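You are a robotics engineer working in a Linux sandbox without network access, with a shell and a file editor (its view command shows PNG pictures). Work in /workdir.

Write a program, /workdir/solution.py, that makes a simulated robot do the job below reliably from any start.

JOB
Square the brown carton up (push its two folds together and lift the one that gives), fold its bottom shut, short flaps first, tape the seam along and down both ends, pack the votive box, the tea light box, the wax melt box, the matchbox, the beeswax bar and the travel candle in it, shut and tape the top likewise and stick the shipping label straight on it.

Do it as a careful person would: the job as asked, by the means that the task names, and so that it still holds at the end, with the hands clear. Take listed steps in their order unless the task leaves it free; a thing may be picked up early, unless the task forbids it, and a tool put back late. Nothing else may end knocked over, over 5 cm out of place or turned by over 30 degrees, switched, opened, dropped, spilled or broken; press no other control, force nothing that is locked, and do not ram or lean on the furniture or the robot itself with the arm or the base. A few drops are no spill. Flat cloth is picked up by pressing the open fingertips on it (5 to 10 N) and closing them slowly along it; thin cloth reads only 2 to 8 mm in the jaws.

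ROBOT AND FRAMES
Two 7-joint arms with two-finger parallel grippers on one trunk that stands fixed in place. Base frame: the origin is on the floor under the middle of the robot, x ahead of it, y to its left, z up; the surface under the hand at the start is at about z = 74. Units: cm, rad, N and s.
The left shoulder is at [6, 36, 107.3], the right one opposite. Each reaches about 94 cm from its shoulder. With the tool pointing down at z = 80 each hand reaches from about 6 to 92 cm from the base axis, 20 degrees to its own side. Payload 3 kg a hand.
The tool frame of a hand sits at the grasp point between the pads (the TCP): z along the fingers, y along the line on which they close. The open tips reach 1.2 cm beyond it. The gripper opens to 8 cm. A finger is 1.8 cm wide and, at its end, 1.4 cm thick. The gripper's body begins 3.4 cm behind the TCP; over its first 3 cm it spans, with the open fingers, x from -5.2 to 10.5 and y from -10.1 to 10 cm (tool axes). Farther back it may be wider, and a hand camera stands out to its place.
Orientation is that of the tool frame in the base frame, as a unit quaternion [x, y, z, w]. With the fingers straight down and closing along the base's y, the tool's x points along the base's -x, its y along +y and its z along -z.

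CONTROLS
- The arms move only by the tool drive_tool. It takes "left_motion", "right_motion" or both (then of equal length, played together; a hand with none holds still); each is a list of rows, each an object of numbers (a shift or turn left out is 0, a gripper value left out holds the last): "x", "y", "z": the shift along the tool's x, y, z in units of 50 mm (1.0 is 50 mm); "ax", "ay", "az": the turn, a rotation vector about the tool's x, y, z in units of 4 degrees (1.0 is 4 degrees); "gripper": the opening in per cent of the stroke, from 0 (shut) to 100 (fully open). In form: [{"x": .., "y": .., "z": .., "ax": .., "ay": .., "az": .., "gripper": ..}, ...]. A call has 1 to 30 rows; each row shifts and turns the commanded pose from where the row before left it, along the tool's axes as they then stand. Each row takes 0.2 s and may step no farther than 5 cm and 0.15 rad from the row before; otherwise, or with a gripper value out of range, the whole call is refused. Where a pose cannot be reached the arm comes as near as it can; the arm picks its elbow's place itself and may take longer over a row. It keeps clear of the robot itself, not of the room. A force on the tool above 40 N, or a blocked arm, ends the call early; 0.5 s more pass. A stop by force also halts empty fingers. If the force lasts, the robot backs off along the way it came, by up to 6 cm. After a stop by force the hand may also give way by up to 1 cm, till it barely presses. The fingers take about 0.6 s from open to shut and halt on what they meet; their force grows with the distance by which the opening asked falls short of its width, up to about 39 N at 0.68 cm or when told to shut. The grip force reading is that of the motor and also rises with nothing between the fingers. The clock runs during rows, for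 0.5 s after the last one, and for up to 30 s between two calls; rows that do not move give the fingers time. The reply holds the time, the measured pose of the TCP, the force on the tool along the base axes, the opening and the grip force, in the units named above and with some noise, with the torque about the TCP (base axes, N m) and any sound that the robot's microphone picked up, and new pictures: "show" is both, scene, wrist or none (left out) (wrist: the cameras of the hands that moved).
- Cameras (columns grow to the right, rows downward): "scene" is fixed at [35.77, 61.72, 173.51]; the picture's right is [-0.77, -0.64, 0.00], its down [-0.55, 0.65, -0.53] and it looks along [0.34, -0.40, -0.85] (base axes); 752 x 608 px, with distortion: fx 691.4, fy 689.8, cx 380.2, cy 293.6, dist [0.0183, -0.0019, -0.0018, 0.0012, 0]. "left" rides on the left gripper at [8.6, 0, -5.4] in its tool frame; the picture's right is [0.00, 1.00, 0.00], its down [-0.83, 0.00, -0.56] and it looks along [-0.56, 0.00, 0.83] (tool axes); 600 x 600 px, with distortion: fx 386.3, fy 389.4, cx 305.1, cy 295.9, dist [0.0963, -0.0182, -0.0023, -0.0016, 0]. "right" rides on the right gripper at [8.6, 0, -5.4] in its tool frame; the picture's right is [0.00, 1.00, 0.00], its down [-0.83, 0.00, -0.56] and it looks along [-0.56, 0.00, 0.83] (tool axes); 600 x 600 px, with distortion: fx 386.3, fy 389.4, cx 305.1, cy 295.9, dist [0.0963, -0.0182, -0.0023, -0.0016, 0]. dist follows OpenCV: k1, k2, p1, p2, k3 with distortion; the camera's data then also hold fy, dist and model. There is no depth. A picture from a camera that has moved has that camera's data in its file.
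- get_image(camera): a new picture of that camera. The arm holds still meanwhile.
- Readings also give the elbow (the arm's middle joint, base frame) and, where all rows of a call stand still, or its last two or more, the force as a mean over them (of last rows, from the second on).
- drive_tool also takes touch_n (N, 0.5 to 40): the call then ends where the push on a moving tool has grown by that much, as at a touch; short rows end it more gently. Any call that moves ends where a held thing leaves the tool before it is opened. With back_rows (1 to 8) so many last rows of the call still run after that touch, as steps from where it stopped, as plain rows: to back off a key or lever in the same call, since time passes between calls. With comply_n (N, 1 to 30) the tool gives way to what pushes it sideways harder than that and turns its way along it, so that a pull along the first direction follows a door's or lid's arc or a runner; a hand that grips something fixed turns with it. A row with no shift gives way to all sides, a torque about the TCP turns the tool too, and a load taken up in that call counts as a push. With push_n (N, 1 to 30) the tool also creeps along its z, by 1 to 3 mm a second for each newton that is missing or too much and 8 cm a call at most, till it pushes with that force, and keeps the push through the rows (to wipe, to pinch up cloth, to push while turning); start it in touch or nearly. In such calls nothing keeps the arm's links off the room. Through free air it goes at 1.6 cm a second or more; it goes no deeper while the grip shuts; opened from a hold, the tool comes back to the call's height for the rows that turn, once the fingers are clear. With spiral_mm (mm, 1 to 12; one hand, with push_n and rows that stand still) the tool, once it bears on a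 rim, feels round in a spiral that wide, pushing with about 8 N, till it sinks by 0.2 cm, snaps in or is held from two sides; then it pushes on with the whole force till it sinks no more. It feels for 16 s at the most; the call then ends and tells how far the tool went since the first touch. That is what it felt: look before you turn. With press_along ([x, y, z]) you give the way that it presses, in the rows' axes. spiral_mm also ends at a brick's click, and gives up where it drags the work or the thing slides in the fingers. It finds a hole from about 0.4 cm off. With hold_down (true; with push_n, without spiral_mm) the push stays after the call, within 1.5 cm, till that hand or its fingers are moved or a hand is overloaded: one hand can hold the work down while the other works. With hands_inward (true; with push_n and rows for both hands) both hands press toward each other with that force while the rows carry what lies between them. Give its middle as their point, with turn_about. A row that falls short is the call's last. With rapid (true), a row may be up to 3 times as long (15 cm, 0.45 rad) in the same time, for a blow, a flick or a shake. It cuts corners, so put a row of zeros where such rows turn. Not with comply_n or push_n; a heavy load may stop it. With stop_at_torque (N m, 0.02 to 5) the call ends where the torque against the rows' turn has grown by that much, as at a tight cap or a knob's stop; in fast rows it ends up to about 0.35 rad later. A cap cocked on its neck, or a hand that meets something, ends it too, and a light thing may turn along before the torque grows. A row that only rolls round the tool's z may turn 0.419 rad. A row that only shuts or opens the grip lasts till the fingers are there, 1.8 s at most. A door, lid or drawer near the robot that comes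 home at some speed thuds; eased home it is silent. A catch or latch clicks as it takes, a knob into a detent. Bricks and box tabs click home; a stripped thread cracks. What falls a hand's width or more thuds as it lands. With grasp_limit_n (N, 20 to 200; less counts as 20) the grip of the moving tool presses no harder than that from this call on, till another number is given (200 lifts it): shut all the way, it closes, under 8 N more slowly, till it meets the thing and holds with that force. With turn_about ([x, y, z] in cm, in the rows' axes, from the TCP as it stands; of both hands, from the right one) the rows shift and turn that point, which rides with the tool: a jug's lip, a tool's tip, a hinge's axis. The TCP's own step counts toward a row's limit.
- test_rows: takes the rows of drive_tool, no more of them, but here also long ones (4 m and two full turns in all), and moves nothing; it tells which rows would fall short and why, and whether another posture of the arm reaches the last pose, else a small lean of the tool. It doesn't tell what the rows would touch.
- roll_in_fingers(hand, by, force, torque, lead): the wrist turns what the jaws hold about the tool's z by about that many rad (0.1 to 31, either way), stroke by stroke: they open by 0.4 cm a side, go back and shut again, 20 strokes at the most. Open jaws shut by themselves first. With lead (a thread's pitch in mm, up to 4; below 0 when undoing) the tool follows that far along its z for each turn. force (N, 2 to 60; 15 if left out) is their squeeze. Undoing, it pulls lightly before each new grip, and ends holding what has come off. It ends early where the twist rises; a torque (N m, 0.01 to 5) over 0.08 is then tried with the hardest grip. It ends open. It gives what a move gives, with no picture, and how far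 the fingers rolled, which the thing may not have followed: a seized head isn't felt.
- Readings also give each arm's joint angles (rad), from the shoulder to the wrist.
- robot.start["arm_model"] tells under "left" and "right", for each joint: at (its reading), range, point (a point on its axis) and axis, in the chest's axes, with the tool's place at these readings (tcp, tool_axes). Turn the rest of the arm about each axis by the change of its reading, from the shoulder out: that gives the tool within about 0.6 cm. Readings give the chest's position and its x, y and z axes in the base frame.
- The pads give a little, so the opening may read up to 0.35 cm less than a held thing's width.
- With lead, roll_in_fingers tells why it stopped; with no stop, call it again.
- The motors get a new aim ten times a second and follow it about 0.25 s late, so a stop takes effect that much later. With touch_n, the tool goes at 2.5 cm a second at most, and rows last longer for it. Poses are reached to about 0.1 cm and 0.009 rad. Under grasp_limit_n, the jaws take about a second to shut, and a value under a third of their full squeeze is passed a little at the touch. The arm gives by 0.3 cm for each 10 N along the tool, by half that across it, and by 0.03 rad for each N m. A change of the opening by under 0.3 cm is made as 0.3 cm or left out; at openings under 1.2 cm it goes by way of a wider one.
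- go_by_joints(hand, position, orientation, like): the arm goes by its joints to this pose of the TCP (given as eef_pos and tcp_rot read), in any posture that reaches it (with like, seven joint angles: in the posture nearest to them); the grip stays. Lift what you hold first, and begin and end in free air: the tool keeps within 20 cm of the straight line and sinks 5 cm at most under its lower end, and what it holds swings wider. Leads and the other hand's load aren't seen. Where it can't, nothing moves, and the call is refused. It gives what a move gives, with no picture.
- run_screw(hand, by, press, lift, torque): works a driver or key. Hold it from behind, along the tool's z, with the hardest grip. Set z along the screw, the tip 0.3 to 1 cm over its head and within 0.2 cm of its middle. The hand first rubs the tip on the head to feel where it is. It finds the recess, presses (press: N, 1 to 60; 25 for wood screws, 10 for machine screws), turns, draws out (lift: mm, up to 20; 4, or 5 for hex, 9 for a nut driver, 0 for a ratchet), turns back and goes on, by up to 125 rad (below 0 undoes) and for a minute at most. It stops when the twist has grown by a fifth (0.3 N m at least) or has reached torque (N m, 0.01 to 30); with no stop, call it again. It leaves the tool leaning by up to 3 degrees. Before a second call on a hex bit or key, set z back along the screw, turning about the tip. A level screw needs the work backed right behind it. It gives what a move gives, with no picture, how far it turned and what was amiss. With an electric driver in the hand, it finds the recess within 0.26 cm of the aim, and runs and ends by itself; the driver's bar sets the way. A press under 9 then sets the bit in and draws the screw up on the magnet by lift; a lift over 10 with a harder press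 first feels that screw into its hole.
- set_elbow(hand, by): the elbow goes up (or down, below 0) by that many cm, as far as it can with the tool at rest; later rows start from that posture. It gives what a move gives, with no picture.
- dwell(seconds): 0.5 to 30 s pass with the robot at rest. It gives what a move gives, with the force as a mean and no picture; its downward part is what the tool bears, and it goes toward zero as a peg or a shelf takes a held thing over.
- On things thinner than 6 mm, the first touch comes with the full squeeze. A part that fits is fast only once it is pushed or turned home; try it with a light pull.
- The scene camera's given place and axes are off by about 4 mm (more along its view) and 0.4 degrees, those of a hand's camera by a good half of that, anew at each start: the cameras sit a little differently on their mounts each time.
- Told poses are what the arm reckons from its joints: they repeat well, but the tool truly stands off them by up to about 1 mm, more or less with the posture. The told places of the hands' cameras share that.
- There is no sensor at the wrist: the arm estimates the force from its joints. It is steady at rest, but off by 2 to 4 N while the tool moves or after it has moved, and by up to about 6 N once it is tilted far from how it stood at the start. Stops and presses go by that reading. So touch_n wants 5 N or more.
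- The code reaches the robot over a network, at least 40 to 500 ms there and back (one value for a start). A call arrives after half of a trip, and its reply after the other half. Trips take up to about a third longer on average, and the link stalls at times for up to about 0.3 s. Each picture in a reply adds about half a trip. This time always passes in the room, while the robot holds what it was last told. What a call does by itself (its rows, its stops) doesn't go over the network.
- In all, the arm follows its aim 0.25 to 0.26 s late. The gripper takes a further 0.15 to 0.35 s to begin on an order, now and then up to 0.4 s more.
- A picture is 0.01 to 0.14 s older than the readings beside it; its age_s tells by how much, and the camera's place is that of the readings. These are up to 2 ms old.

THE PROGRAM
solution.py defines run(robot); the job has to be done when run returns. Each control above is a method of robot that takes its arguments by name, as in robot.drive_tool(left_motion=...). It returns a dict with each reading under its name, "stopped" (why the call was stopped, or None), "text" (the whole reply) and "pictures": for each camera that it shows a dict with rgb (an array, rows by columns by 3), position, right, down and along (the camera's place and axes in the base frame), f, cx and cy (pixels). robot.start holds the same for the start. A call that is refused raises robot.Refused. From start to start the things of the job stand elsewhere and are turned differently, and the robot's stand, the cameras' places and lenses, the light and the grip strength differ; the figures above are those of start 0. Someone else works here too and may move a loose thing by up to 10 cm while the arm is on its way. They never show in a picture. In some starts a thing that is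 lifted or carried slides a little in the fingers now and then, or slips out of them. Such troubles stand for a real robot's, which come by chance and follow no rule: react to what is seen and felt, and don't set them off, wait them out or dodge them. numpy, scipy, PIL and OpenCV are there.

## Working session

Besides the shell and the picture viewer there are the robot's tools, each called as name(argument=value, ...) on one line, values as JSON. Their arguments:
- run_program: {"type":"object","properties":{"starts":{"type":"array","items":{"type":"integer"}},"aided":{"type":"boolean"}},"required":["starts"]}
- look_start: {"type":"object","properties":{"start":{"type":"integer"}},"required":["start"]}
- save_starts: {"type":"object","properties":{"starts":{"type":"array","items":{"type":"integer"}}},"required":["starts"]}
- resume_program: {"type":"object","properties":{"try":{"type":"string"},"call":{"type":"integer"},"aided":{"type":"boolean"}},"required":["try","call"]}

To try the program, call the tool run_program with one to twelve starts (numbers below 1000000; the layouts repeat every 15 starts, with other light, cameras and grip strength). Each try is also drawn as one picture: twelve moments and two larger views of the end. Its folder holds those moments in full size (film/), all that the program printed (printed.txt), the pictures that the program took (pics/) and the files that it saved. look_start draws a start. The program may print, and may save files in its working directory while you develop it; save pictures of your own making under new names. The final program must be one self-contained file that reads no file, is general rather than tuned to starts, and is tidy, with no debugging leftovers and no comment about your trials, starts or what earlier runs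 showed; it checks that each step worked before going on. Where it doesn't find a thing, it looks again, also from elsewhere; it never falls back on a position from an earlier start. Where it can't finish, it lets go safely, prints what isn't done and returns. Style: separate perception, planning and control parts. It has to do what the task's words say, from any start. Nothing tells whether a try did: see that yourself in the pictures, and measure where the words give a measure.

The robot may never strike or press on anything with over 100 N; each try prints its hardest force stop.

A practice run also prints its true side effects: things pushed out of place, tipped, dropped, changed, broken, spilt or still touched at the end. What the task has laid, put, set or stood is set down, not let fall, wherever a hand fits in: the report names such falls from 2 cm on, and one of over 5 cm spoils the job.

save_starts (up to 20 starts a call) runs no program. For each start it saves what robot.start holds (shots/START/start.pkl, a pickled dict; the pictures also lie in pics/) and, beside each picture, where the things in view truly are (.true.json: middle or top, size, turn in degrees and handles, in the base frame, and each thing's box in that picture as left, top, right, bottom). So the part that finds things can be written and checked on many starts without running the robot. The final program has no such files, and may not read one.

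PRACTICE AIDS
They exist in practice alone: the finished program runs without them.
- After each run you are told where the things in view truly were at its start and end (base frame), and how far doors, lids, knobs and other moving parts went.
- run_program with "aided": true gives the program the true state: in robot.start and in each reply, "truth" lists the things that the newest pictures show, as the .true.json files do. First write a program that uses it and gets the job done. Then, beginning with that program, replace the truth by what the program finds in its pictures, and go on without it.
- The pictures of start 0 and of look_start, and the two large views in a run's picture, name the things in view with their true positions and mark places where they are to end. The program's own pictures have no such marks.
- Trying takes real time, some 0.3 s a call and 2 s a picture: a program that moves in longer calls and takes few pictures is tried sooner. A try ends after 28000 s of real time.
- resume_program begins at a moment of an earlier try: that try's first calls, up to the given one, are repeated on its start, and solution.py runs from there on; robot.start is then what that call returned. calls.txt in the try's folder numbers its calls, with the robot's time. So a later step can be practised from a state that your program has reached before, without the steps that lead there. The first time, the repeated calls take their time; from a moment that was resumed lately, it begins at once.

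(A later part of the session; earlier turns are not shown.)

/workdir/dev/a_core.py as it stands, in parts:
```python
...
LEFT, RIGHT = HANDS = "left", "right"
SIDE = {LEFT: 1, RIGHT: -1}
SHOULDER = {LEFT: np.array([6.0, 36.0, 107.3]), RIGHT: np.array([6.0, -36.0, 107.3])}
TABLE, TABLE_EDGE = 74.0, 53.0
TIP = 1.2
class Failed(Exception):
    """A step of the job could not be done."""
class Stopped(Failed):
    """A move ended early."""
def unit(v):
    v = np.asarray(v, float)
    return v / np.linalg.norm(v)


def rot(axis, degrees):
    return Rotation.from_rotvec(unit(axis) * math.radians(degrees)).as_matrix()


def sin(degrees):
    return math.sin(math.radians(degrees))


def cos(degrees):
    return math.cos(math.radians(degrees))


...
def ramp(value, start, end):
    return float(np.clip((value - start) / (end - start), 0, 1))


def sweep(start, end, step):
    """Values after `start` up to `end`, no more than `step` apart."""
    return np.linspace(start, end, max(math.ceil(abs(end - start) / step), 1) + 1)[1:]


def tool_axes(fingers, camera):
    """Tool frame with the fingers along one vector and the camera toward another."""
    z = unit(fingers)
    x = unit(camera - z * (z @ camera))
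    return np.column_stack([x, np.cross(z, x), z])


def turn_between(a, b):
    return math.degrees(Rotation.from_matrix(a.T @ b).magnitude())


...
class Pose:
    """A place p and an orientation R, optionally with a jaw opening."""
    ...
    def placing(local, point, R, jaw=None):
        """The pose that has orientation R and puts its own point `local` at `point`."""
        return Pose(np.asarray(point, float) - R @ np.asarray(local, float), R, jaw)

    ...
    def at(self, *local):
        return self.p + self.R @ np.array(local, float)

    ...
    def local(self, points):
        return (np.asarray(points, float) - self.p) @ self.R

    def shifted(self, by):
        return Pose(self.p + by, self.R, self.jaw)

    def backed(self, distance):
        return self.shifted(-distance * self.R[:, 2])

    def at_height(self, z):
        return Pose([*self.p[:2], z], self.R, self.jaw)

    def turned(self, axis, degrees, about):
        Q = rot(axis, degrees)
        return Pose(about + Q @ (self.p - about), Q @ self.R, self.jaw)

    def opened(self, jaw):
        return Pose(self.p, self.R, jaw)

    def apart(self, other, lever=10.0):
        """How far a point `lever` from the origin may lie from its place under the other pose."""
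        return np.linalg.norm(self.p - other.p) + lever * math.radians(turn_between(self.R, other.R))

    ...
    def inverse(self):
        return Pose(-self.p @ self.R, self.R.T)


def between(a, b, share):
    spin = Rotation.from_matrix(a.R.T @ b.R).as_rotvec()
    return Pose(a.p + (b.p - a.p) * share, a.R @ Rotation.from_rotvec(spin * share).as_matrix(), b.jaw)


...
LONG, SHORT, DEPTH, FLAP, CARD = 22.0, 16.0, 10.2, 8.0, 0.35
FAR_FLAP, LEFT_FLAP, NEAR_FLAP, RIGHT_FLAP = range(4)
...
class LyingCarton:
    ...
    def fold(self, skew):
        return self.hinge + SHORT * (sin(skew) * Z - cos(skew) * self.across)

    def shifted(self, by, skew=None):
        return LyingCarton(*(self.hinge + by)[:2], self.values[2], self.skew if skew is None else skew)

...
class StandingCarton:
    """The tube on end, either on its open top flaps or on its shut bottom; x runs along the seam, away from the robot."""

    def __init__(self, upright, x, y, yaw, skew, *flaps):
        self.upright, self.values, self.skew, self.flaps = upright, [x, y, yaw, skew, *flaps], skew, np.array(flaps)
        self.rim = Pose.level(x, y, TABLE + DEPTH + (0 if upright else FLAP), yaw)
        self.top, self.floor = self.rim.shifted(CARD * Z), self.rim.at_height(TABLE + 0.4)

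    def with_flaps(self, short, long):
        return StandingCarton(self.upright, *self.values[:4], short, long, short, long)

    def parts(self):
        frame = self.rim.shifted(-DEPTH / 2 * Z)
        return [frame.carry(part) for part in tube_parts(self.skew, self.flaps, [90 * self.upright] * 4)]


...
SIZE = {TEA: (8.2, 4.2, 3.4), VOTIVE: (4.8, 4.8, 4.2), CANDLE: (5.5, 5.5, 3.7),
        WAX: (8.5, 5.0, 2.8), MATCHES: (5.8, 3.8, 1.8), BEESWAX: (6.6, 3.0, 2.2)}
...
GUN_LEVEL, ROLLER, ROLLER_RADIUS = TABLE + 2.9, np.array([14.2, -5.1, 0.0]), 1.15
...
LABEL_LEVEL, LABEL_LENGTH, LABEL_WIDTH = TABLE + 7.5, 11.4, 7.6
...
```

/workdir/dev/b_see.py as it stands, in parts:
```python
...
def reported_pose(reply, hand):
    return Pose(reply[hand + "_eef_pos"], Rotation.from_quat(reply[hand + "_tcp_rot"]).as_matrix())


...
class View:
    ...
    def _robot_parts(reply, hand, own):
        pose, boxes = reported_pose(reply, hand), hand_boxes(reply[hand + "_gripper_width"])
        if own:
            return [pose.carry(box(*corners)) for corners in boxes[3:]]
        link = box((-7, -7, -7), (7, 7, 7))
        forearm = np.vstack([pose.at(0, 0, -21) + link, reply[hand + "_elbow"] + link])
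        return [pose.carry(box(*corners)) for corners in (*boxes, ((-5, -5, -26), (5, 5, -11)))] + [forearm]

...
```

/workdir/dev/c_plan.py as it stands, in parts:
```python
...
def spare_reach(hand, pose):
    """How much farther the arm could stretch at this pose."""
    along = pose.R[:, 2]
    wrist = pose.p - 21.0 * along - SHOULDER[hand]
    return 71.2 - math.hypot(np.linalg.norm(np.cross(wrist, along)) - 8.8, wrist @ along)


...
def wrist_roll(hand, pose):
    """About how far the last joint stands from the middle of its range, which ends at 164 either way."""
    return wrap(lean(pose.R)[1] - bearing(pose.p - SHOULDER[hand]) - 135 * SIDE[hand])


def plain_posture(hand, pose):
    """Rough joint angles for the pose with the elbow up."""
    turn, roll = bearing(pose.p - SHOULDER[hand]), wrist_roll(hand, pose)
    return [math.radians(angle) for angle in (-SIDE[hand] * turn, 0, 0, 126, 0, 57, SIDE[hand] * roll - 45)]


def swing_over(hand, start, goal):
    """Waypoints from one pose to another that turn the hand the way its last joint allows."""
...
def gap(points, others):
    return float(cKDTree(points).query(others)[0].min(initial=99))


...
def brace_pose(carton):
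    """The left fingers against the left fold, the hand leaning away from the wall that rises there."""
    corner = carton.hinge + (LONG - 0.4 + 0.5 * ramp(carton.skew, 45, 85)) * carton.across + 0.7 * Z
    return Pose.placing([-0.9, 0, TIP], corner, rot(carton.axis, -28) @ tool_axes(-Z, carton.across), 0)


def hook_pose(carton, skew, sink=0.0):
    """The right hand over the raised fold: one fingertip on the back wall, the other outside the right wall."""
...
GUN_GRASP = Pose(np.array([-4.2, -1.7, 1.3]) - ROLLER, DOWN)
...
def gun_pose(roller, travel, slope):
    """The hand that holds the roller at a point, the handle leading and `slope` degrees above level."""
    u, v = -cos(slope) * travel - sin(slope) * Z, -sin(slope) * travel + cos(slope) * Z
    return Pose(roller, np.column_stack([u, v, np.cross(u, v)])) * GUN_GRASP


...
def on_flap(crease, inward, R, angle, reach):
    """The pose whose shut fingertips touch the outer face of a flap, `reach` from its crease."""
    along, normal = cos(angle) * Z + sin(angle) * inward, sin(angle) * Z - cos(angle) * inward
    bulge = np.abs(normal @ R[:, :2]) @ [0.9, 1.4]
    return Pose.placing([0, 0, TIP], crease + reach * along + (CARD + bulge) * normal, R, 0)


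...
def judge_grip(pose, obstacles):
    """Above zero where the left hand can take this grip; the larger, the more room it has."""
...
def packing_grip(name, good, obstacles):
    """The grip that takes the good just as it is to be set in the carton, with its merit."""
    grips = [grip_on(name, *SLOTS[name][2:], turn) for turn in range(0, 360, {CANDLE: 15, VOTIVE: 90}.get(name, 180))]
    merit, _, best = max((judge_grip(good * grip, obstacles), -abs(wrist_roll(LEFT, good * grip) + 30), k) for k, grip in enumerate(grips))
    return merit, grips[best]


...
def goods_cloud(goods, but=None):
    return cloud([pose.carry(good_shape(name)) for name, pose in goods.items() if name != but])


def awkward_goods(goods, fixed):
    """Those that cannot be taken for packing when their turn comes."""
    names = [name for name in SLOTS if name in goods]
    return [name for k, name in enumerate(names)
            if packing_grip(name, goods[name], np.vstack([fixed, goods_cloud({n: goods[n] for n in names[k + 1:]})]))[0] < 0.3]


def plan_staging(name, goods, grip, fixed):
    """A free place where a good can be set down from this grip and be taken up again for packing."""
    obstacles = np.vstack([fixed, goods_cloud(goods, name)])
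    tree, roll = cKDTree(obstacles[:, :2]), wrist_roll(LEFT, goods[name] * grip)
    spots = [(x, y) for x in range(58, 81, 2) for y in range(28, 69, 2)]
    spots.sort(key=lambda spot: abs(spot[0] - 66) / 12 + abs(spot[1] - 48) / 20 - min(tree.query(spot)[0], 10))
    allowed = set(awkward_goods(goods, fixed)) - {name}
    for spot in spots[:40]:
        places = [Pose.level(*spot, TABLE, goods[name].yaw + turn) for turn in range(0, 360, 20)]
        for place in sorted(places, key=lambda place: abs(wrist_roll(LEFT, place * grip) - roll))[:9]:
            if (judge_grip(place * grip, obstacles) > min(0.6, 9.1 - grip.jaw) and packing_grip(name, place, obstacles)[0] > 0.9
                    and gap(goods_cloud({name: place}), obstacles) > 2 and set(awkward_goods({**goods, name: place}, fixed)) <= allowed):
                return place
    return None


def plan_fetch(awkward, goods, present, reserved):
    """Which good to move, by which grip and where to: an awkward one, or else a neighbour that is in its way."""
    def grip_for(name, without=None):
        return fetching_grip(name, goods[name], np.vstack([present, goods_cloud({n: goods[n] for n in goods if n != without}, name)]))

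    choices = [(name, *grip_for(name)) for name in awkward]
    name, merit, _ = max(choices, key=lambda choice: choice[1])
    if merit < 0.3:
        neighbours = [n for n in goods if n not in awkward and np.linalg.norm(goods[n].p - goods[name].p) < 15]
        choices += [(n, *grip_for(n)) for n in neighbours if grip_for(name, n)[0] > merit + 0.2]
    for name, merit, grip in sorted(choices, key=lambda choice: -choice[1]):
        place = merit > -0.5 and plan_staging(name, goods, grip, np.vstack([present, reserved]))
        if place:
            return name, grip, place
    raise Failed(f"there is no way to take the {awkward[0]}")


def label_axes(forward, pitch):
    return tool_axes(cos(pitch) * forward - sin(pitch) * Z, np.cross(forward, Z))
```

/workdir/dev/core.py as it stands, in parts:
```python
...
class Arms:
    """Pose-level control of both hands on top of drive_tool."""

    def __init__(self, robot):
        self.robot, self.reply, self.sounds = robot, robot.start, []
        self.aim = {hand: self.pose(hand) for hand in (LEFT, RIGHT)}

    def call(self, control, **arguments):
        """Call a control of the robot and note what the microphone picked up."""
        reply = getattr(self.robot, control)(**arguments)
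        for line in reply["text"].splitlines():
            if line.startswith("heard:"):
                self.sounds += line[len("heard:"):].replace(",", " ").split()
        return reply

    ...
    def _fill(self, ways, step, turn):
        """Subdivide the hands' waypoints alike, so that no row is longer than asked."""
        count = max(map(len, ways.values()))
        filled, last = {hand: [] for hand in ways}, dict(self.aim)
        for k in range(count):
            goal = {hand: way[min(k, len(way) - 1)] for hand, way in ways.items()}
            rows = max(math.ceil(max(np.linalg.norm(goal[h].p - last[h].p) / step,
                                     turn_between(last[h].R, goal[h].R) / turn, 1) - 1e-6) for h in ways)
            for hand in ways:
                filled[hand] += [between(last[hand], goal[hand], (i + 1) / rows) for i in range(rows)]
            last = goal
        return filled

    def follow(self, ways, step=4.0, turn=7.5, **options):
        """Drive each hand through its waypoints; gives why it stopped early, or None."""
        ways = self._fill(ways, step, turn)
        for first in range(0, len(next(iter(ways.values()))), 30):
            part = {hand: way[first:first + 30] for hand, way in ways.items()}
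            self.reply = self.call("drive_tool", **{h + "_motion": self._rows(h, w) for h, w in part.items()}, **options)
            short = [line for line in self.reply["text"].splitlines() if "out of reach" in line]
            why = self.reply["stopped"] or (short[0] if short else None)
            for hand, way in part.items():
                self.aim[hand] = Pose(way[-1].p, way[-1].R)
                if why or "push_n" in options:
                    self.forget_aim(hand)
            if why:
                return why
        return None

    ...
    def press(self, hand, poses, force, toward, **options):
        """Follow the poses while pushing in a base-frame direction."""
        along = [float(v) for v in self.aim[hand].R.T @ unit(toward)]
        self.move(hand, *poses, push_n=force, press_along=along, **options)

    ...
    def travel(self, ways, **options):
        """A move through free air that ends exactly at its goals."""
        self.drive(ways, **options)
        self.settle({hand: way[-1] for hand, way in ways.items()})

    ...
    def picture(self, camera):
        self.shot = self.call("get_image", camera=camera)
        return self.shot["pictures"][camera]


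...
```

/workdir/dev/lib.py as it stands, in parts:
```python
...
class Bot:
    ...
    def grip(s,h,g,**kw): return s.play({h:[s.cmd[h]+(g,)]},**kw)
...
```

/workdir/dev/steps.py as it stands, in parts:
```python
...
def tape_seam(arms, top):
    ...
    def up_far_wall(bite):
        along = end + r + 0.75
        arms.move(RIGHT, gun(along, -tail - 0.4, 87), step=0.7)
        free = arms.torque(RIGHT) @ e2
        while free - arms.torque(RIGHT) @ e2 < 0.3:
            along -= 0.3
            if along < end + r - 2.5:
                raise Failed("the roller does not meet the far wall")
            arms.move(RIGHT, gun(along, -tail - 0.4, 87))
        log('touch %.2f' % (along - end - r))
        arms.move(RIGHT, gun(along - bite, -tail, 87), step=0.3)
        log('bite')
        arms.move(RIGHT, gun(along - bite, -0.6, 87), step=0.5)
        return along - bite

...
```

```bash
cd /workdir/dev; python - <<'E'
s=open('c_plan.py').read()
a=s.index('    for spot in spots[:40]'); b=s.index('def plan_fetch')
s=s[:a]+'''    for room, count in ((0.6, 30), (0.1, 100)):
        for spot in spots[:count]:
            places = [Pose.level(*spot, TABLE, goods[name].yaw + turn) for turn in range(0, 360, 20)]
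            for place in sorted(places, key=lambda place: abs(wrist_roll(LEFT, place * grip) - roll)):
                if (judge_grip(place * grip, obstacles) > min(room, 9.1 - grip.jaw) and packing_grip(name, place, obstacles)[0] > room + 0.3
                        and gap(goods_cloud({name: place}), obstacles) > 1.5 and set(awkward_goods({**goods, name: place}, fixed)) <= allowed):
                    return place
    return None


'''+s[b:]
open('c_plan.py','w').write(s)
E
python tplan.py | cut -c1-150 | sed -n '5p;13p'
cat > d_control.py <<'E'
from c_plan import *  #D
from b_see import reported_pose  #D
from dbg2 import *  #D


# ======================================================================================================================
# Control: pose-level moves on top of the robot's controls, and the skills that are made of them
# ======================================================================================================================

class Arms:
    """Both hands. `aim` is the pose that each was last told, from which the next rows start."""

    def __init__(self, robot):
        self.robot, self.reply, self.sounds = robot, robot.start, []
        self.aim = {hand: self.pose(hand) for hand in HANDS}

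    def call(self, control, **arguments):
        """Call a control of the robot and note what the microphone picked up."""
        try:
            reply = getattr(self.robot, control)(**arguments)
        except self.robot.Refused as why:
            raise Stopped(f"{control} was refused: {why}") from why
        finally:  #D
            count(control)  #D
        for line in reply["text"].splitlines():
            if line.startswith("heard:"):
                self.sounds += line[len("heard:"):].replace(",", " ").split()
        return reply

    def pose(self, hand):
        return reported_pose(self.reply, hand)

    def force(self, hand):
        return np.array(self.reply[hand + "_force"], float)

    def torque(self, hand):
        return np.array(self.reply[hand + "_torque"], float)

    def jaw(self, hand):
        return self.reply[hand + "_gripper_width"]

    def heard(self):
        """The sounds since this was last asked."""
        sounds, self.sounds = self.sounds, []
        return sounds

    def picture(self, hand):
        return self.call("get_image", camera=hand)

    def forget_aim(self, hand):
        self.aim[hand] = self.pose(hand)

    def _rows(self, hand, poses):
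        rows, last = [], self.aim[hand]
        for pose in poses:
            shift = last.local(pose.p) / 5
            spin = Rotation.from_matrix(last.R.T @ pose.R).as_rotvec() / math.radians(4)
            row = dict(zip(("x", "y", "z", "ax", "ay", "az"), map(float, np.r_[shift, spin])))
            if pose.jaw is not None:
                row["gripper"] = float(np.clip(pose.jaw * 12.5, 0, 100))
            rows.append(row)
            last = pose
        return rows

    def _fill(self, ways, step, turn):
        """Subdivide the hands' waypoints alike, so that no row is longer than asked."""
        filled, last = {hand: [] for hand in ways}, dict(self.aim)
        for k in range(max(map(len, ways.values()))):
            goal = {hand: way[min(k, len(way) - 1)] for hand, way in ways.items()}
            rows = max(math.ceil(max(np.linalg.norm(goal[h].p - last[h].p) / step,
                                     turn_between(last[h].R, goal[h].R) / turn, 1) - 1e-6) for h in ways)
            for hand in ways:
                filled[hand] += [between(last[hand], goal[hand], (i + 1) / rows) for i in range(rows)]
            last = goal
        return filled

    def follow(self, ways, step=4.0, turn=7.5, **options):
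        """Drive each hand through its waypoints; gives why that ended early, or None."""
        ways = self._fill(ways, step, turn)
        for first in range(0, max(map(len, ways.values())), 30):
            part = {hand: way[first:first + 30] for hand, way in ways.items()}
            self.reply = self.call("drive_tool", **{h + "_motion": self._rows(h, w) for h, w in part.items()}, **options)
            why = self.reply["stopped"] or next((line for line in self.reply["text"].splitlines() if "out of reach" in line), None)
            for hand, way in part.items():
                self.aim[hand] = self.pose(hand) if why or "push_n" in options else way[-1].opened(None)
            if why:
                note(self, why)  #D
                return why
        return None

    def drive(self, ways, **options):
        """As follow, where an early end is a failure."""
        why = self.follow(ways, **options)
        if why:
            raise Stopped(why)

    def move(self, hand, *poses, **options):
        self.drive({hand: list(poses)}, **options)

    def shift(self, hand, by, **options):
        self.move(hand, self.aim[hand].shifted(by), **options)

    def press(self, hand, poses, force, toward, **options):
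        """Follow the poses while pushing in a base-frame direction."""
        along = [float(v) for v in self.aim[hand].R.T @ unit(toward)]
        self.move(hand, *poses, push_n=force, press_along=along, **options)

    def travel(self, ways, **options):
        """A move through free air that ends exactly at its goals."""
        self.drive(ways, **options)
        for hand in ways:
            self.forget_aim(hand)
        off = {hand: way[-1:] for hand, way in ways.items() if way[-1].apart(self.aim[hand]) > 0.2}
        if off:
            self.drive(off)
        for hand, way in ways.items():
            if way[-1].apart(self.pose(hand)) > 1:
                self.forget_aim(hand)
                raise Stopped(f"the {hand} hand does not reach {np.round(way[-1].p)}")

    def swing(self, ways, **options):
        """As travel, with the wrists turning toward the first waypoints the way that they can."""
        self.travel({hand: swing_over(hand, self.aim[hand], way[0]) + way[1:] for hand, way in ways.items()}, **options)

    def jump(self, hand, pose):
        """Take the empty hand through high, free air to a pose, and the arm to a plain posture."""
        try:
            self.reply = self.call("go_by_joints", hand=hand, position=pose.p.tolist(), like=plain_posture(hand, pose),
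                                   orientation=Rotation.from_matrix(pose.R).as_quat().tolist())
            self.forget_aim(hand)
            if self.reply["stopped"]:
                raise Stopped(self.reply["stopped"])
        except Stopped as why:
            note(self, why)  #D
            self.swing({hand: [pose]})
        if pose.jaw is not None and abs(self.jaw(hand) - pose.jaw) > 0.5:
            self.set_jaw(hand, pose.jaw)

    def set_jaw(self, hand, width, **options):
        self.follow({hand: [self.aim[hand].opened(width)]}, **options)

    def rise(self, height, hands=HANDS):
        """Lift the hands that are below that height, and draw them in a little if they are stretched out."""
        ways = {}
        for hand in hands:
            if self.aim[hand].p[2] < height - 1:
                goal = self.aim[hand].at_height(height)
                ways[hand] = [goal.shifted(max(0, 3 - spare_reach(hand, goal)) * unit(SHOULDER[hand] - goal.p))]
        if ways:
            self.follow(ways)


def drag_flat_carton(arms, carton, by):
    """Slide the flat carton under the open fingertips of the right hand."""
    pose = Pose(carton.middle * [1, 1, 0] - 3 * carton.across + (TABLE + 1.3 + TIP) * Z, tool_axes(-Z, -carton.axis), 8)
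    arms.swing({RIGHT: [pose.shifted(15 * Z), pose.shifted(0.5 * Z)]})
    arms.press(RIGHT, [arms.aim[RIGHT]] * 8, 14, -Z)
    arms.press(RIGHT, [arms.aim[RIGHT].shifted(by)], 14, -Z, step=0.5)
    arms.shift(RIGHT, 3 * Z, step=1)


def open_folds(arms, carton, fingers, by):
    """Push the folds together, lift the right one, slide the carton `by`, and take its walls up to square."""
    axis, across = carton.axis, carton.across

    def raise_fold(start, end, force=None):
        way = [arms.aim[RIGHT].shifted(carton.fold(skew) - carton.fold(start)) for skew in sweep(start, end, 2)]
        if force:
            arms.press(RIGHT, way, force, across)
        else:
            arms.move(RIGHT, *way)
        if (arms.aim[RIGHT].p - way[-1].p) @ across > 2.5:
            raise Failed("the fold slipped off the fingers")

    arms.travel({hand: [pose.shifted(3 * Z)] for hand, pose in fingers.items()})
    arms.drive({hand: [pose] for hand, pose in fingers.items()}, step=1)
    arms.drive({LEFT: [fingers[LEFT].shifted(-0.3 * across)], RIGHT: [fingers[RIGHT].shifted(1.3 * across)]}, step=0.5)
    skew = carton.skew
    if skew < 6:
        arms.press(RIGHT, [arms.aim[RIGHT]] * 12, 29, across)
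        arms.press(RIGHT, [arms.aim[RIGHT].shifted(2 * Z)], 29, across, step=0.15)
        skew = 8.5
    raise_fold(skew, max(skew + 2, 22), 16)
    raise_fold(max(skew + 2, 22), 46, 9)
    arms.shift(LEFT, 0.3 * Z, step=0.2)
    arms.drive({hand: [arms.aim[hand].shifted(by)] for hand in HANDS}, step=1)
    upright = arms.aim[LEFT]
    arms.move(LEFT, *[upright.turned(axis, -tilt, upright.at(-0.9, 0, TIP)).shifted(max(0, 1.8 * sin(tilt) - 0.25) * Z - 1.2 * sin(tilt) * across)
                      for tilt in sweep(0, 28, 4)])
    raise_fold(48, 80, 8)
    raise_fold(80, 92)
    raise_fold(92, 44)
    arms.drive({LEFT: [arms.aim[LEFT].shifted(2 * across + 6 * Z)], RIGHT: [arms.aim[RIGHT].shifted(6 * Z - 3 * across)]}, step=2)


def set_creases(arms, carton, confirm):
    """Take the raised fold far over to the left, so that the walls spring back to square."""
    across, brace = carton.across, brace_pose(carton)
    carton = carton.shifted(-0.2 * across)

    def arc(start, end, sink):
        return [hook_pose(carton, skew, sink) for skew in sweep(start, end, 2.5)]

    def pressed(start, end, force):
        off = arms.aim[RIGHT].p - hook_pose(carton, start).p
        arms.press(RIGHT, [pose.shifted(off) for pose in arc(start, end, 0)], force, -Z)

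    hook = hook_pose(carton, carton.skew, -0.4)
    arms.swing({LEFT: [brace.shifted(22 * Z + 3 * across), brace.shifted(8 * Z + 2 * across)],
                RIGHT: [hook.shifted(14 * Z - 3 * across), hook.shifted(8 * Z - 3 * across)]})
    confirm()
    arms.drive({LEFT: [brace.shifted(0.3 * Z + 1.5 * across)], RIGHT: [hook.shifted(1.2 * Z - 1.8 * across)]}, step=2)
    arms.move(LEFT, brace, step=0.4)
    arms.move(RIGHT, hook, step=0.5)
    arms.move(RIGHT, *arc(carton.skew, max(carton.skew + 2, 60), -0.1), *arc(max(carton.skew + 2, 60), 78, 0.1))
    arms.press(RIGHT, [arms.aim[RIGHT]] * 6, 22, -Z)
    arms.shift(LEFT, 2.0 * across + 0.3 * Z, step=0.5)
    pressed(78, 94, 22)
    arms.move(LEFT, arms.aim[LEFT].shifted(2 * across + 6 * Z), arms.aim[LEFT].shifted(12 * across + 14 * Z), arms.aim[LEFT].shifted(24 * across + 26 * Z - 6 * X))
    pressed(94, 105, 12)
    arms.move(RIGHT, *arc(105, 120, 0.1), *arc(120, 137, 0))
    arms.move(RIGHT, *arc(137, 110, 0), *arc(110, 95, -0.2))
    arms.shift(RIGHT, Z - 2 * across, step=0.4)
    arms.shift(RIGHT, 5 * Z)


def stand_up(arms, carton, station, confirm):
    """Pinch the upper bottom flap of the lying tube, let the tube hang from it, and stand it on its top flaps."""
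    axis, across, e1, e2 = carton.axis, carton.across, station.R[:, 0], station.R[:, 1]
    crease = carton.fold(carton.skew) + LONG / 2 * across + CARD / 2 * Z - DEPTH / 2 * axis
    pinch = Pose(crease - (FLAP - 1.8) * axis, tool_axes(axis, -across), 5)
    arms.swing({RIGHT: [pinch.shifted(14 * Z - 9 * axis), pinch.shifted(-6 * axis)]})
    confirm()
    arms.move(RIGHT, pinch, step=1.5)
    arms.set_jaw(RIGHT, 0, grasp_limit_n=200)
    arms.shift(RIGHT, 16 * Z, step=2)
    crease = station.at(-SHORT / 2 * cos(carton.skew), -SHORT / 2, FLAP + DEPTH)
    stood = Pose(crease + (FLAP - 1.8) * Z - CARD / 2 * e2, tool_axes(-Z, -e1))
    hanging = stood.turned(e1, 3, crease)
    arms.move(RIGHT, Pose(arms.aim[RIGHT].p, tool_axes(-Z, -across)), hanging.shifted(7.5 * Z), step=2, turn=6)
    arms.move(RIGHT, hanging.shifted(0.1 * Z), stood, step=0.8, turn=3)
    arms.set_jaw(RIGHT, 4)
    arms.shift(RIGHT, 8 * Z)


def fold_short_flaps(arms, carton, confirm):
    """Bend both short flaps far in, so that they stay nearly shut."""
    rim, (e1, e2, _) = carton.rim, carton.rim.R.T
    first = {LEFT: carton.flaps[FAR_FLAP] - 18, RIGHT: carton.flaps[NEAR_FLAP] - 18}

    def touch(hand, angle):
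        end, tilt, yaw = (1, 14 * ramp(angle, 20, 90) - 2, 35) if hand == LEFT else (-1, 38, 30)
        R = rot(e2, end * tilt) @ tool_axes(-Z, end * (cos(yaw) * e2 + sin(yaw) * e1))
        return on_flap(rim.at(end * LONG / 2, -end * 0.8, -0.4), -end * e1, R, max(angle, first[hand]), 5.4 - ramp(angle, 10, 70))

    ready, start = {hand: touch(hand, first[hand]) for hand in HANDS}, min(first.values())
    aside = {LEFT: 18 * e2 - 3 * e1, RIGHT: -18 * e2}
    arms.swing({hand: [pose.shifted(8 * Z + aside[hand]), pose.shifted(6 * Z)] for hand, pose in ready.items()})
    confirm()
    arms.drive({hand: [pose] for hand, pose in ready.items()}, step=2)
    arms.drive({hand: [touch(hand, angle) for angle in (*sweep(start, 135, 5), *sweep(135, 55, 6))] for hand in HANDS})
    arms.drive({LEFT: [arms.aim[LEFT].shifted(12 * Z - 2 * e1)], RIGHT: [arms.aim[RIGHT].shifted(12 * Z - 12 * e1)]})


def shut_long_flaps(arms, carton, confirm):
    """Shut the long flaps and leave the left hand holding both down.

    They would jam on the corners of the short flaps, so the left hand keeps those flat till the right flap is over them.
    """
    rim, (e1, e2, _) = carton.rim, carton.rim.R.T
    left, right = carton.flaps[[LEFT_FLAP, RIGHT_FLAP]]
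    hold = Pose.placing([0, 0, TIP], rim.at(0, 3.6, -0.3), rot(e1, -4) @ tool_axes(-Z, e2), 8)
    pinch = Pose(rim.at(-LONG / 2 + 0.7, -SHORT / 2 - CARD / 2, 6), tool_axes(e1, Z))

    def rolled(angle):
        return pinch.turned(e1, -angle, rim.at(0, -SHORT / 2, 0))

    def straddle(angle, reach=4.2):
        out = -(reach if angle > 0 else FLAP) * sin(angle)
        touch = rim.at(-2, SHORT / 2 + CARD * cos(angle) + out, reach * cos(angle) + CARD * sin(angle))
        return Pose.placing([0, 0, TIP], touch - 4 * e2, rot(e2, 18) @ tool_axes(-Z, -e1), 8)

    first = rolled(right).opened(4.5)
    arms.swing({LEFT: [hold.shifted(15 * Z)], RIGHT: [first.shifted(-9 * e1 + 10 * Z - 6 * e2), first.shifted(-7 * e1 + 3 * Z)]})
    confirm()
    if max(left, right) < 22:
        arms.move(LEFT, hold.shifted(4 * Z), hold, step=1.5)
    arms.move(RIGHT, first.shifted(-5 * e1), first, step=2)
    arms.set_jaw(RIGHT, 0)
    arms.move(RIGHT, *map(rolled, sweep(right, 50, 5)))
    ready = straddle(left).shifted(1.8 * e2)
    arms.move(LEFT, hold.shifted(12 * Z), ready.shifted(8 * Z))
    arms.move(RIGHT, *map(rolled, sweep(50, 73, 5)))
    arms.move(LEFT, ready, step=2)
    arms.move(LEFT, *map(straddle, sweep(left - 5, 72, 5)))
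    arms.set_jaw(RIGHT, 1.6)
    arms.shift(RIGHT, -6 * e1, step=1.5)
    arms.move(LEFT, *map(straddle, (78, 85, 90)))
    level = Pose(arms.aim[RIGHT].p - 12 * e2 + 4 * Z, pinch.R)
    arms.move(RIGHT, level, Pose(level.p + 4 * e1 - 12 * e2 + 6 * Z, rot(e2, -40) @ tool_axes(-Z, -e2)))
    tips = arms.aim[LEFT].at(0, 0, TIP)
    arms.press(LEFT, [arms.aim[LEFT].turned(e2, -angle, tips) for angle in sweep(0, 47, 4)], 20, -Z)
    arms.press(LEFT, [arms.aim[LEFT]] * 6, 25, -Z, hold_down=True)


def hold_left_flap(arms, top):
    """Take the left hand off the seam and hold the carton down beside it."""
    e1, e2, _ = top.R.T
    side = Pose.placing([0.9, 0, TIP], top.at(0, 6.3, 0), rot(e1, -35) @ tool_axes(-Z, e2), 8)
    lifted = arms.aim[LEFT].shifted(4 * Z)
    arms.move(LEFT, lifted, step=0.7)
    arms.travel({LEFT: [lifted.shifted(14 * e2 + 2 * Z), side.shifted(10 * e2 + 6 * Z), side.shifted(3 * Z)]})
    arms.move(LEFT, side.shifted(0.2 * Z), step=0.7)
    arms.press(LEFT, [arms.aim[LEFT]] * 8, 22, -Z, hold_down=True)


class Taping:
    """One strip from the gun in the right hand: up the far wall, along the seam toward the robot, down the near wall.

    The gun rips as tape pays out and snaps as it is cut. It twists in the jaws if pressed hard, so its pressure is
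    set by how far the hand is told into the card.
    """

    END, TAIL = LONG / 2 + CARD, 5.2

    def __init__(self, arms, top):
        self.arms, self.top, self.e1, self.e2 = arms, top, top.R[:, 0], top.R[:, 1]

    def gun(self, along, height, slope):
        return gun_pose(self.top.at(along, 0, height), -self.e1, slope)

    def roller(self):
        return self.top.local((self.arms.pose(RIGHT) * GUN_GRASP.inverse()).p)

    def expect(self, sound, where):
        tlog(self, where)  #D
        if sound not in self.arms.heard():
            raise Failed(f"no tape was laid {where}")

    def lay(self):
        self.up_far_wall()
        self.along_seam()
        self.down_near_wall()
        self.cut()

    def up_far_wall(self):
        arms, wall, low = self.arms, self.END + ROLLER_RADIUS, -self.TAIL - 0.4
        start = self.gun(wall + 2.8, low, 87)
        arms.travel({RIGHT: [start.shifted(-14 * self.e2 + 4 * Z), start]}, step=2.5, turn=5)
        arms.move(RIGHT, self.gun(wall + 1.2, low, 87), step=0.7)
        free = arms.torque(RIGHT) @ self.e2
        for along in sweep(wall + 1.2, wall - 2.4, 0.3):
            arms.move(RIGHT, self.gun(along, low, 87))
            if free - arms.torque(RIGHT) @ self.e2 > 0.3:
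                break
        else:
            raise Failed("the roller does not meet the far wall")
        tlog(self, f"touch {along - wall:.1f}")  #D
        arms.heard()
        for bite in (1.0, 1.5, 2.0):
            arms.move(RIGHT, self.gun(along - bite, -self.TAIL + 0.4 * (bite - 1), 87), step=0.3)
            if "rip" in arms.sounds:
                break
        tlog(self, f"bite {bite}")  #D
        arms.move(RIGHT, self.gun(along - bite, -0.6, 87), step=0.5)
        self.expect("rip", "on the far wall")
        arms.move(RIGHT, self.gun(along - bite - 0.2, ROLLER_RADIUS - 0.3, 87), self.gun(self.END - 1.5, ROLLER_RADIUS - 0.2, 87), step=0.4)

    def along_seam(self):
        def roll_to(along, slope):
            tlog(self, "top")  #D
            height = self.roller()[2] - 0.3
            self.arms.move(RIGHT, self.gun(along, height, slope), step=0.6)
            return height

        for along, slope in ((self.END - 2, 87), (self.END - 3, 88), (5, 95)):
            roll_to(along, slope)
        hold_left_flap(self.arms, self.top)
        for along, slope in ((0, 80), (-5, 80), (1 - self.END, 70)):
            height = roll_to(along, slope)
        self.expect("rip", "along the seam")
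        self.arms.move(RIGHT, self.gun(-self.END - 0.4, height + 0.2, 68), self.gun(-self.END - ROLLER_RADIUS - 0.8, height + 0.2, 65), step=0.4)

    def down_near_wall(self):
        arms = self.arms
        along, _, height = self.top.local((arms.aim[RIGHT] * GUN_GRASP.inverse()).p) - [0, 0, ROLLER_RADIUS - 0.1]
        arms.move(RIGHT, *[self.gun(along, height + 0.4, slope) for slope in sweep(65, 0, 5)], self.gun(along, height - 0.3, 0))
        arms.press(RIGHT, [arms.aim[RIGHT].shifted(-0.6 * Z)], 8, self.e1, step=0.07)
        tlog(self, "near")  #D
        arms.shift(RIGHT, (height - self.TAIL - self.roller()[2]) * Z, step=0.5)
        self.expect("rip", "on the near wall")

    def cut(self):
        """Tip the gun about its roller till the blade crosses the taut tape."""
        arms = self.arms
        axle = (arms.aim[RIGHT] * GUN_GRASP.inverse()).p
        for turn in (30, 10, 10, 5, 5, 5, 5, 5):
            arms.move(RIGHT, *[arms.aim[RIGHT].turned(self.e2, angle, axle).shifted(-angle / 200 * Z) for angle in sweep(0, turn, 3)])
            if "snap" in arms.heard():
                break
        else:
            raise Failed("the tape was not cut")
        tlog(self, f"cut {turn}")  #D
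        arms.shift(RIGHT, -4 * self.e1, step=0.8)
        arms.forget_aim(RIGHT)


def take_gun(arms, grasp):
    arms.move(RIGHT, grasp.shifted(4 * Z), grasp, step=1.5)
    arms.set_jaw(RIGHT, 0, grasp_limit_n=200)
    if not 1.7 < arms.jaw(RIGHT) < 2.7:
        raise Failed("the fingers did not close on the gun's handle")
    arms.shift(RIGHT, 3 * Z, step=1)


def return_gun(arms, grasp, top):
    """Bring the gun round the right side of the carton and lay it where it was taken."""
    arms.shift(RIGHT, -14 * top.R[:, 1] + 6 * top.R[:, 0] + 8 * Z, step=2.5)
    halfway = Pose([55, -22, 108], between(arms.aim[RIGHT], grasp, 0.5).R)
    arms.travel({RIGHT: [halfway, grasp.shifted(22 * Z), grasp.shifted(3 * Z)]}, step=2.5, turn=5)
    arms.follow({RIGHT: [grasp.shifted(0.1 * Z)]}, step=0.5)
    arms.set_jaw(RIGHT, 6)
    arms.shift(RIGHT, 8 * Z)


def turn_over(arms, carton, station, confirm):
    """Clamp the long walls and roll the carton onto its taped bottom.

    Fingertips hold only where they lie nearly flat on the wall; a hand that is pitched down more merely backs it.
    """
    depth, half = 8.4, SHORT / 2 + CARD
    start, end = carton.top.shifted(-(depth + 0.15) * Z), station.shifted((depth - 0.1) * Z)

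    def hands(axle, roll, left_pitch, right_pitch, play=-0.6):
        e1, e2, upper = axle.R[:, 0], axle.R[:, 1], 0.9 * Z
        left, right = tool_axes(-e2, Z), rot(e2, roll) @ tool_axes(e2, -Z)
        return {hand: Pose.placing(upper @ R + [0, 0, TIP], axle.p + SIDE[hand] * (half + play) * e2 + upper, rot(e1, SIDE[hand] * pitch) @ R, jaw)
                for hand, R, pitch, jaw in ((LEFT, left, left_pitch, 0), (RIGHT, right, right_pitch, 8))}

    def ways(*stages):
        return {hand: [hands(*stage)[hand] for stage in stages] for hand in HANDS}

    for hand in HANDS:
        arms.jump(hand, Pose(start.at(-2, 23 * SIDE[hand], 24), tool_axes(-Z, SIDE[hand] * Y)))
    arms.travel({hand: [pose.shifted(14 * Z), pose.shifted(5 * Z)] for hand, pose in hands(start, 0, 8, 42, 4).items()})
    confirm()
    arms.travel(ways((start, 0, 8, 42, 3)))
    arms.drive(ways((start, 0, 8, 42)), step=0.5)
    up, over = start.at_height(TABLE + 23), end.at_height(TABLE + 23)
    arms.drive(ways((up, 0, 8, 42)), step=1.5)
    arms.drive(ways(*[(up, 0, 8, pitch) for pitch in sweep(42, 0, 4)], *[(up, 0, pitch, 0) for pitch in sweep(8, 25, 4)]))
    arms.drive(ways(*[(between(up, over, roll / 180), roll, 25, 0) for roll in sweep(0, 180, 5)], (over, 180, 25, 4), (over, 180, 25, 9)))
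    arms.drive(ways((end.shifted(2 * Z), 180, 25, 9)), step=1.5)
    arms.drive(ways((end, 180, 25, 9)), step=0.4)
    arms.drive(ways((end, 180, 25, 9, 3)), step=0.6)
    arms.drive(ways((end.shifted(26 * Z), 180, 25, 25, 12)))


def flare_long_flaps(arms, carton, confirm):
    """Bend the long flaps far out, so that they stay clear of the hand that packs."""
    rim, (e1, e2, _) = carton.rim, carton.rim.R.T
    first = {LEFT: -carton.flaps[LEFT_FLAP] - 10, RIGHT: -carton.flaps[RIGHT_FLAP] - 10}

    def touch(hand, bend):
        side = SIDE[hand]
        R = rot(e1, -side * 15) @ tool_axes(-Z, side * e2)
        return on_flap(rim.at(0, side * (SHORT / 2 + CARD), 0), side * e2, R, max(bend, first[hand]), 6)

    ready = {hand: touch(hand, first[hand]) for hand in HANDS}
    arms.swing({hand: [pose.shifted(12 * Z + 8 * SIDE[hand] * e2), pose.shifted(5 * Z)] for hand, pose in ready.items()})
    confirm()
    arms.drive({hand: [pose] for hand, pose in ready.items()}, step=1.5)
    arms.drive({hand: [touch(hand, bend) for bend in (*sweep(min(first.values()), 115, 5), *sweep(115, 50, 6))] for hand in HANDS})
    arms.drive({hand: [arms.aim[hand].shifted(10 * Z)] for hand in HANDS})


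def grasp_good(arms, name, grasp):
    """Close on the good from the hover, and lift it off the table."""
    arms.move(LEFT, grasp.backed(4), grasp, step=1.5)
    arms.set_jaw(LEFT, 0, grasp_limit_n=20)
    if not SIZE[name][1] - 0.7 < arms.jaw(LEFT) < grasp.jaw - 0.5:
        raise Failed(f"the fingers did not close on the {name}")
    arms.shift(LEFT, 3 * Z + unit(SHOULDER[LEFT] - grasp.p), step=1)


def set_down(arms, name, goal):
    """Lower the held good till it bears on what is under it, and let it go."""
    arms.travel({LEFT: [goal.shifted(2.5 * Z)]}, step=2)
    if arms.jaw(LEFT) < SIZE[name][1] - 0.7:
        raise Failed(f"the {name} slipped out of the fingers")
    if not arms.follow({LEFT: [goal.shifted(0.4 * Z)]}, step=0.4, touch_n=12):
        arms.follow({LEFT: [goal.shifted(-0.8 * Z)]}, step=0.12, touch_n=7)
    say(f"down {name[:3]} {arms.pose(LEFT).p[2] - goal.p[2]:.2f} F{arms.force(LEFT)[2]:.0f} w{arms.jaw(LEFT):.1f}")  #D
    arms.set_jaw(LEFT, arms.jaw(LEFT) + 1.5)


def push_aside(arms, floor):
    """Push the box just set down to the right wall, where the hand has no room to set it."""
    R = arms.aim[LEFT].R
    start, end = Pose(floor.at(0, 5.0, 4.2), R), Pose(floor.at(0, 1.2, 4.2), R)
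    arms.shift(LEFT, 3.7 * Z, step=1)
    arms.move(LEFT, start.shifted(2.5 * Z).opened(0), start, step=1)
    arms.move(LEFT, end, step=0.5)
    arms.shift(LEFT, floor.R[:, 1] + Z, step=1)


def label_pinch(label):
    R = label_axes(label.R[:, 0], 40)
    return Pose(label.at(2.85 - LABEL_LENGTH / 2, 0, 0.2) - 1.85 * R[:, 2], R, 4.8)


def take_label(arms, label):
    """Pinch the label's free end and peel it off the feeder."""
    forward, pinch = label.R[:, 0], label_pinch(label)
    arms.travel({RIGHT: [pinch.shifted(-5 * forward - 0.5 * Z)]})
    arms.move(RIGHT, pinch.shifted(-0.5 * Z), pinch, step=1)
    arms.set_jaw(RIGHT, 0)
    rep(arms, "label")  #D
    arms.shift(RIGHT, -2 * forward + 2 * Z, step=0.4)
    arms.shift(RIGHT, -5 * forward + 14 * Z, step=1)


def stick_label(arms, place):
    """Set the label's far end on the carton, lay it down toward the robot, and slide the finger out from under it."""
    e1, far_end = place.R[:, 0], place.at(LABEL_LENGTH / 2 + 0.3, 0, 0)

    def holding(chord, length, pitch):
        return Pose(far_end + length * (sin(chord) * Z - cos(chord) * e1), label_axes(e1, pitch))

    first = holding(58, 10.35, 50)
    arms.travel({RIGHT: [first.shifted(6 * Z), first.shifted(Z)]}, step=2.5)
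    arms.move(RIGHT, first, step=0.4)
    arms.move(RIGHT, *[holding(chord, 10.35 - 0.6 * ramp(chord, 35, 14) ** 2, 50 + 8 * ramp(chord, 35, 18)) for chord in sweep(58, 14.5, 3)])
    arms.move(RIGHT, *[arms.aim[RIGHT].shifted(0.25 * Z).opened(1.6)] * 2)
    arms.shift(RIGHT, -4.5 * e1, step=0.3)
    arms.shift(RIGHT, -3 * e1 + 8 * Z, step=1)


def smooth_label(arms, label):
    """Stroke the label down from end to end with the shut fingertips."""
    e1 = label.R[:, 0]
    start = Pose.placing([0.9, 0, TIP], label.at(LABEL_LENGTH / 2 - 1.5, -1, 0), rot(e1, 20) @ label_axes(e1, 90), 0)
    arms.travel({RIGHT: [start.shifted(8 * Z), start.shifted(0.6 * Z)]})
    arms.press(RIGHT, [arms.aim[RIGHT]] * 6, 8, -Z)
    arms.press(RIGHT, [arms.aim[RIGHT].shifted((3 - LABEL_LENGTH) * e1)], 8, -Z, step=0.4)
    rep(arms, "smoothed")  #D
    arms.shift(RIGHT, 6 * Z, step=1.5)
E
```

```text
4 st9 wax:1.0 t0r0o0j2.0>66,60 bee:1.0 t0r0o0j2.0>58,34 mat:1.0 t40r0o2j2.0>76,66  1s
12 st9 wax:1.0 t-10r0o0j2.0>66,60 bee:0.6 t20r0o2j2.0>72,34 mat:0.3 t50r6o1j4.7>72,68  3s
```

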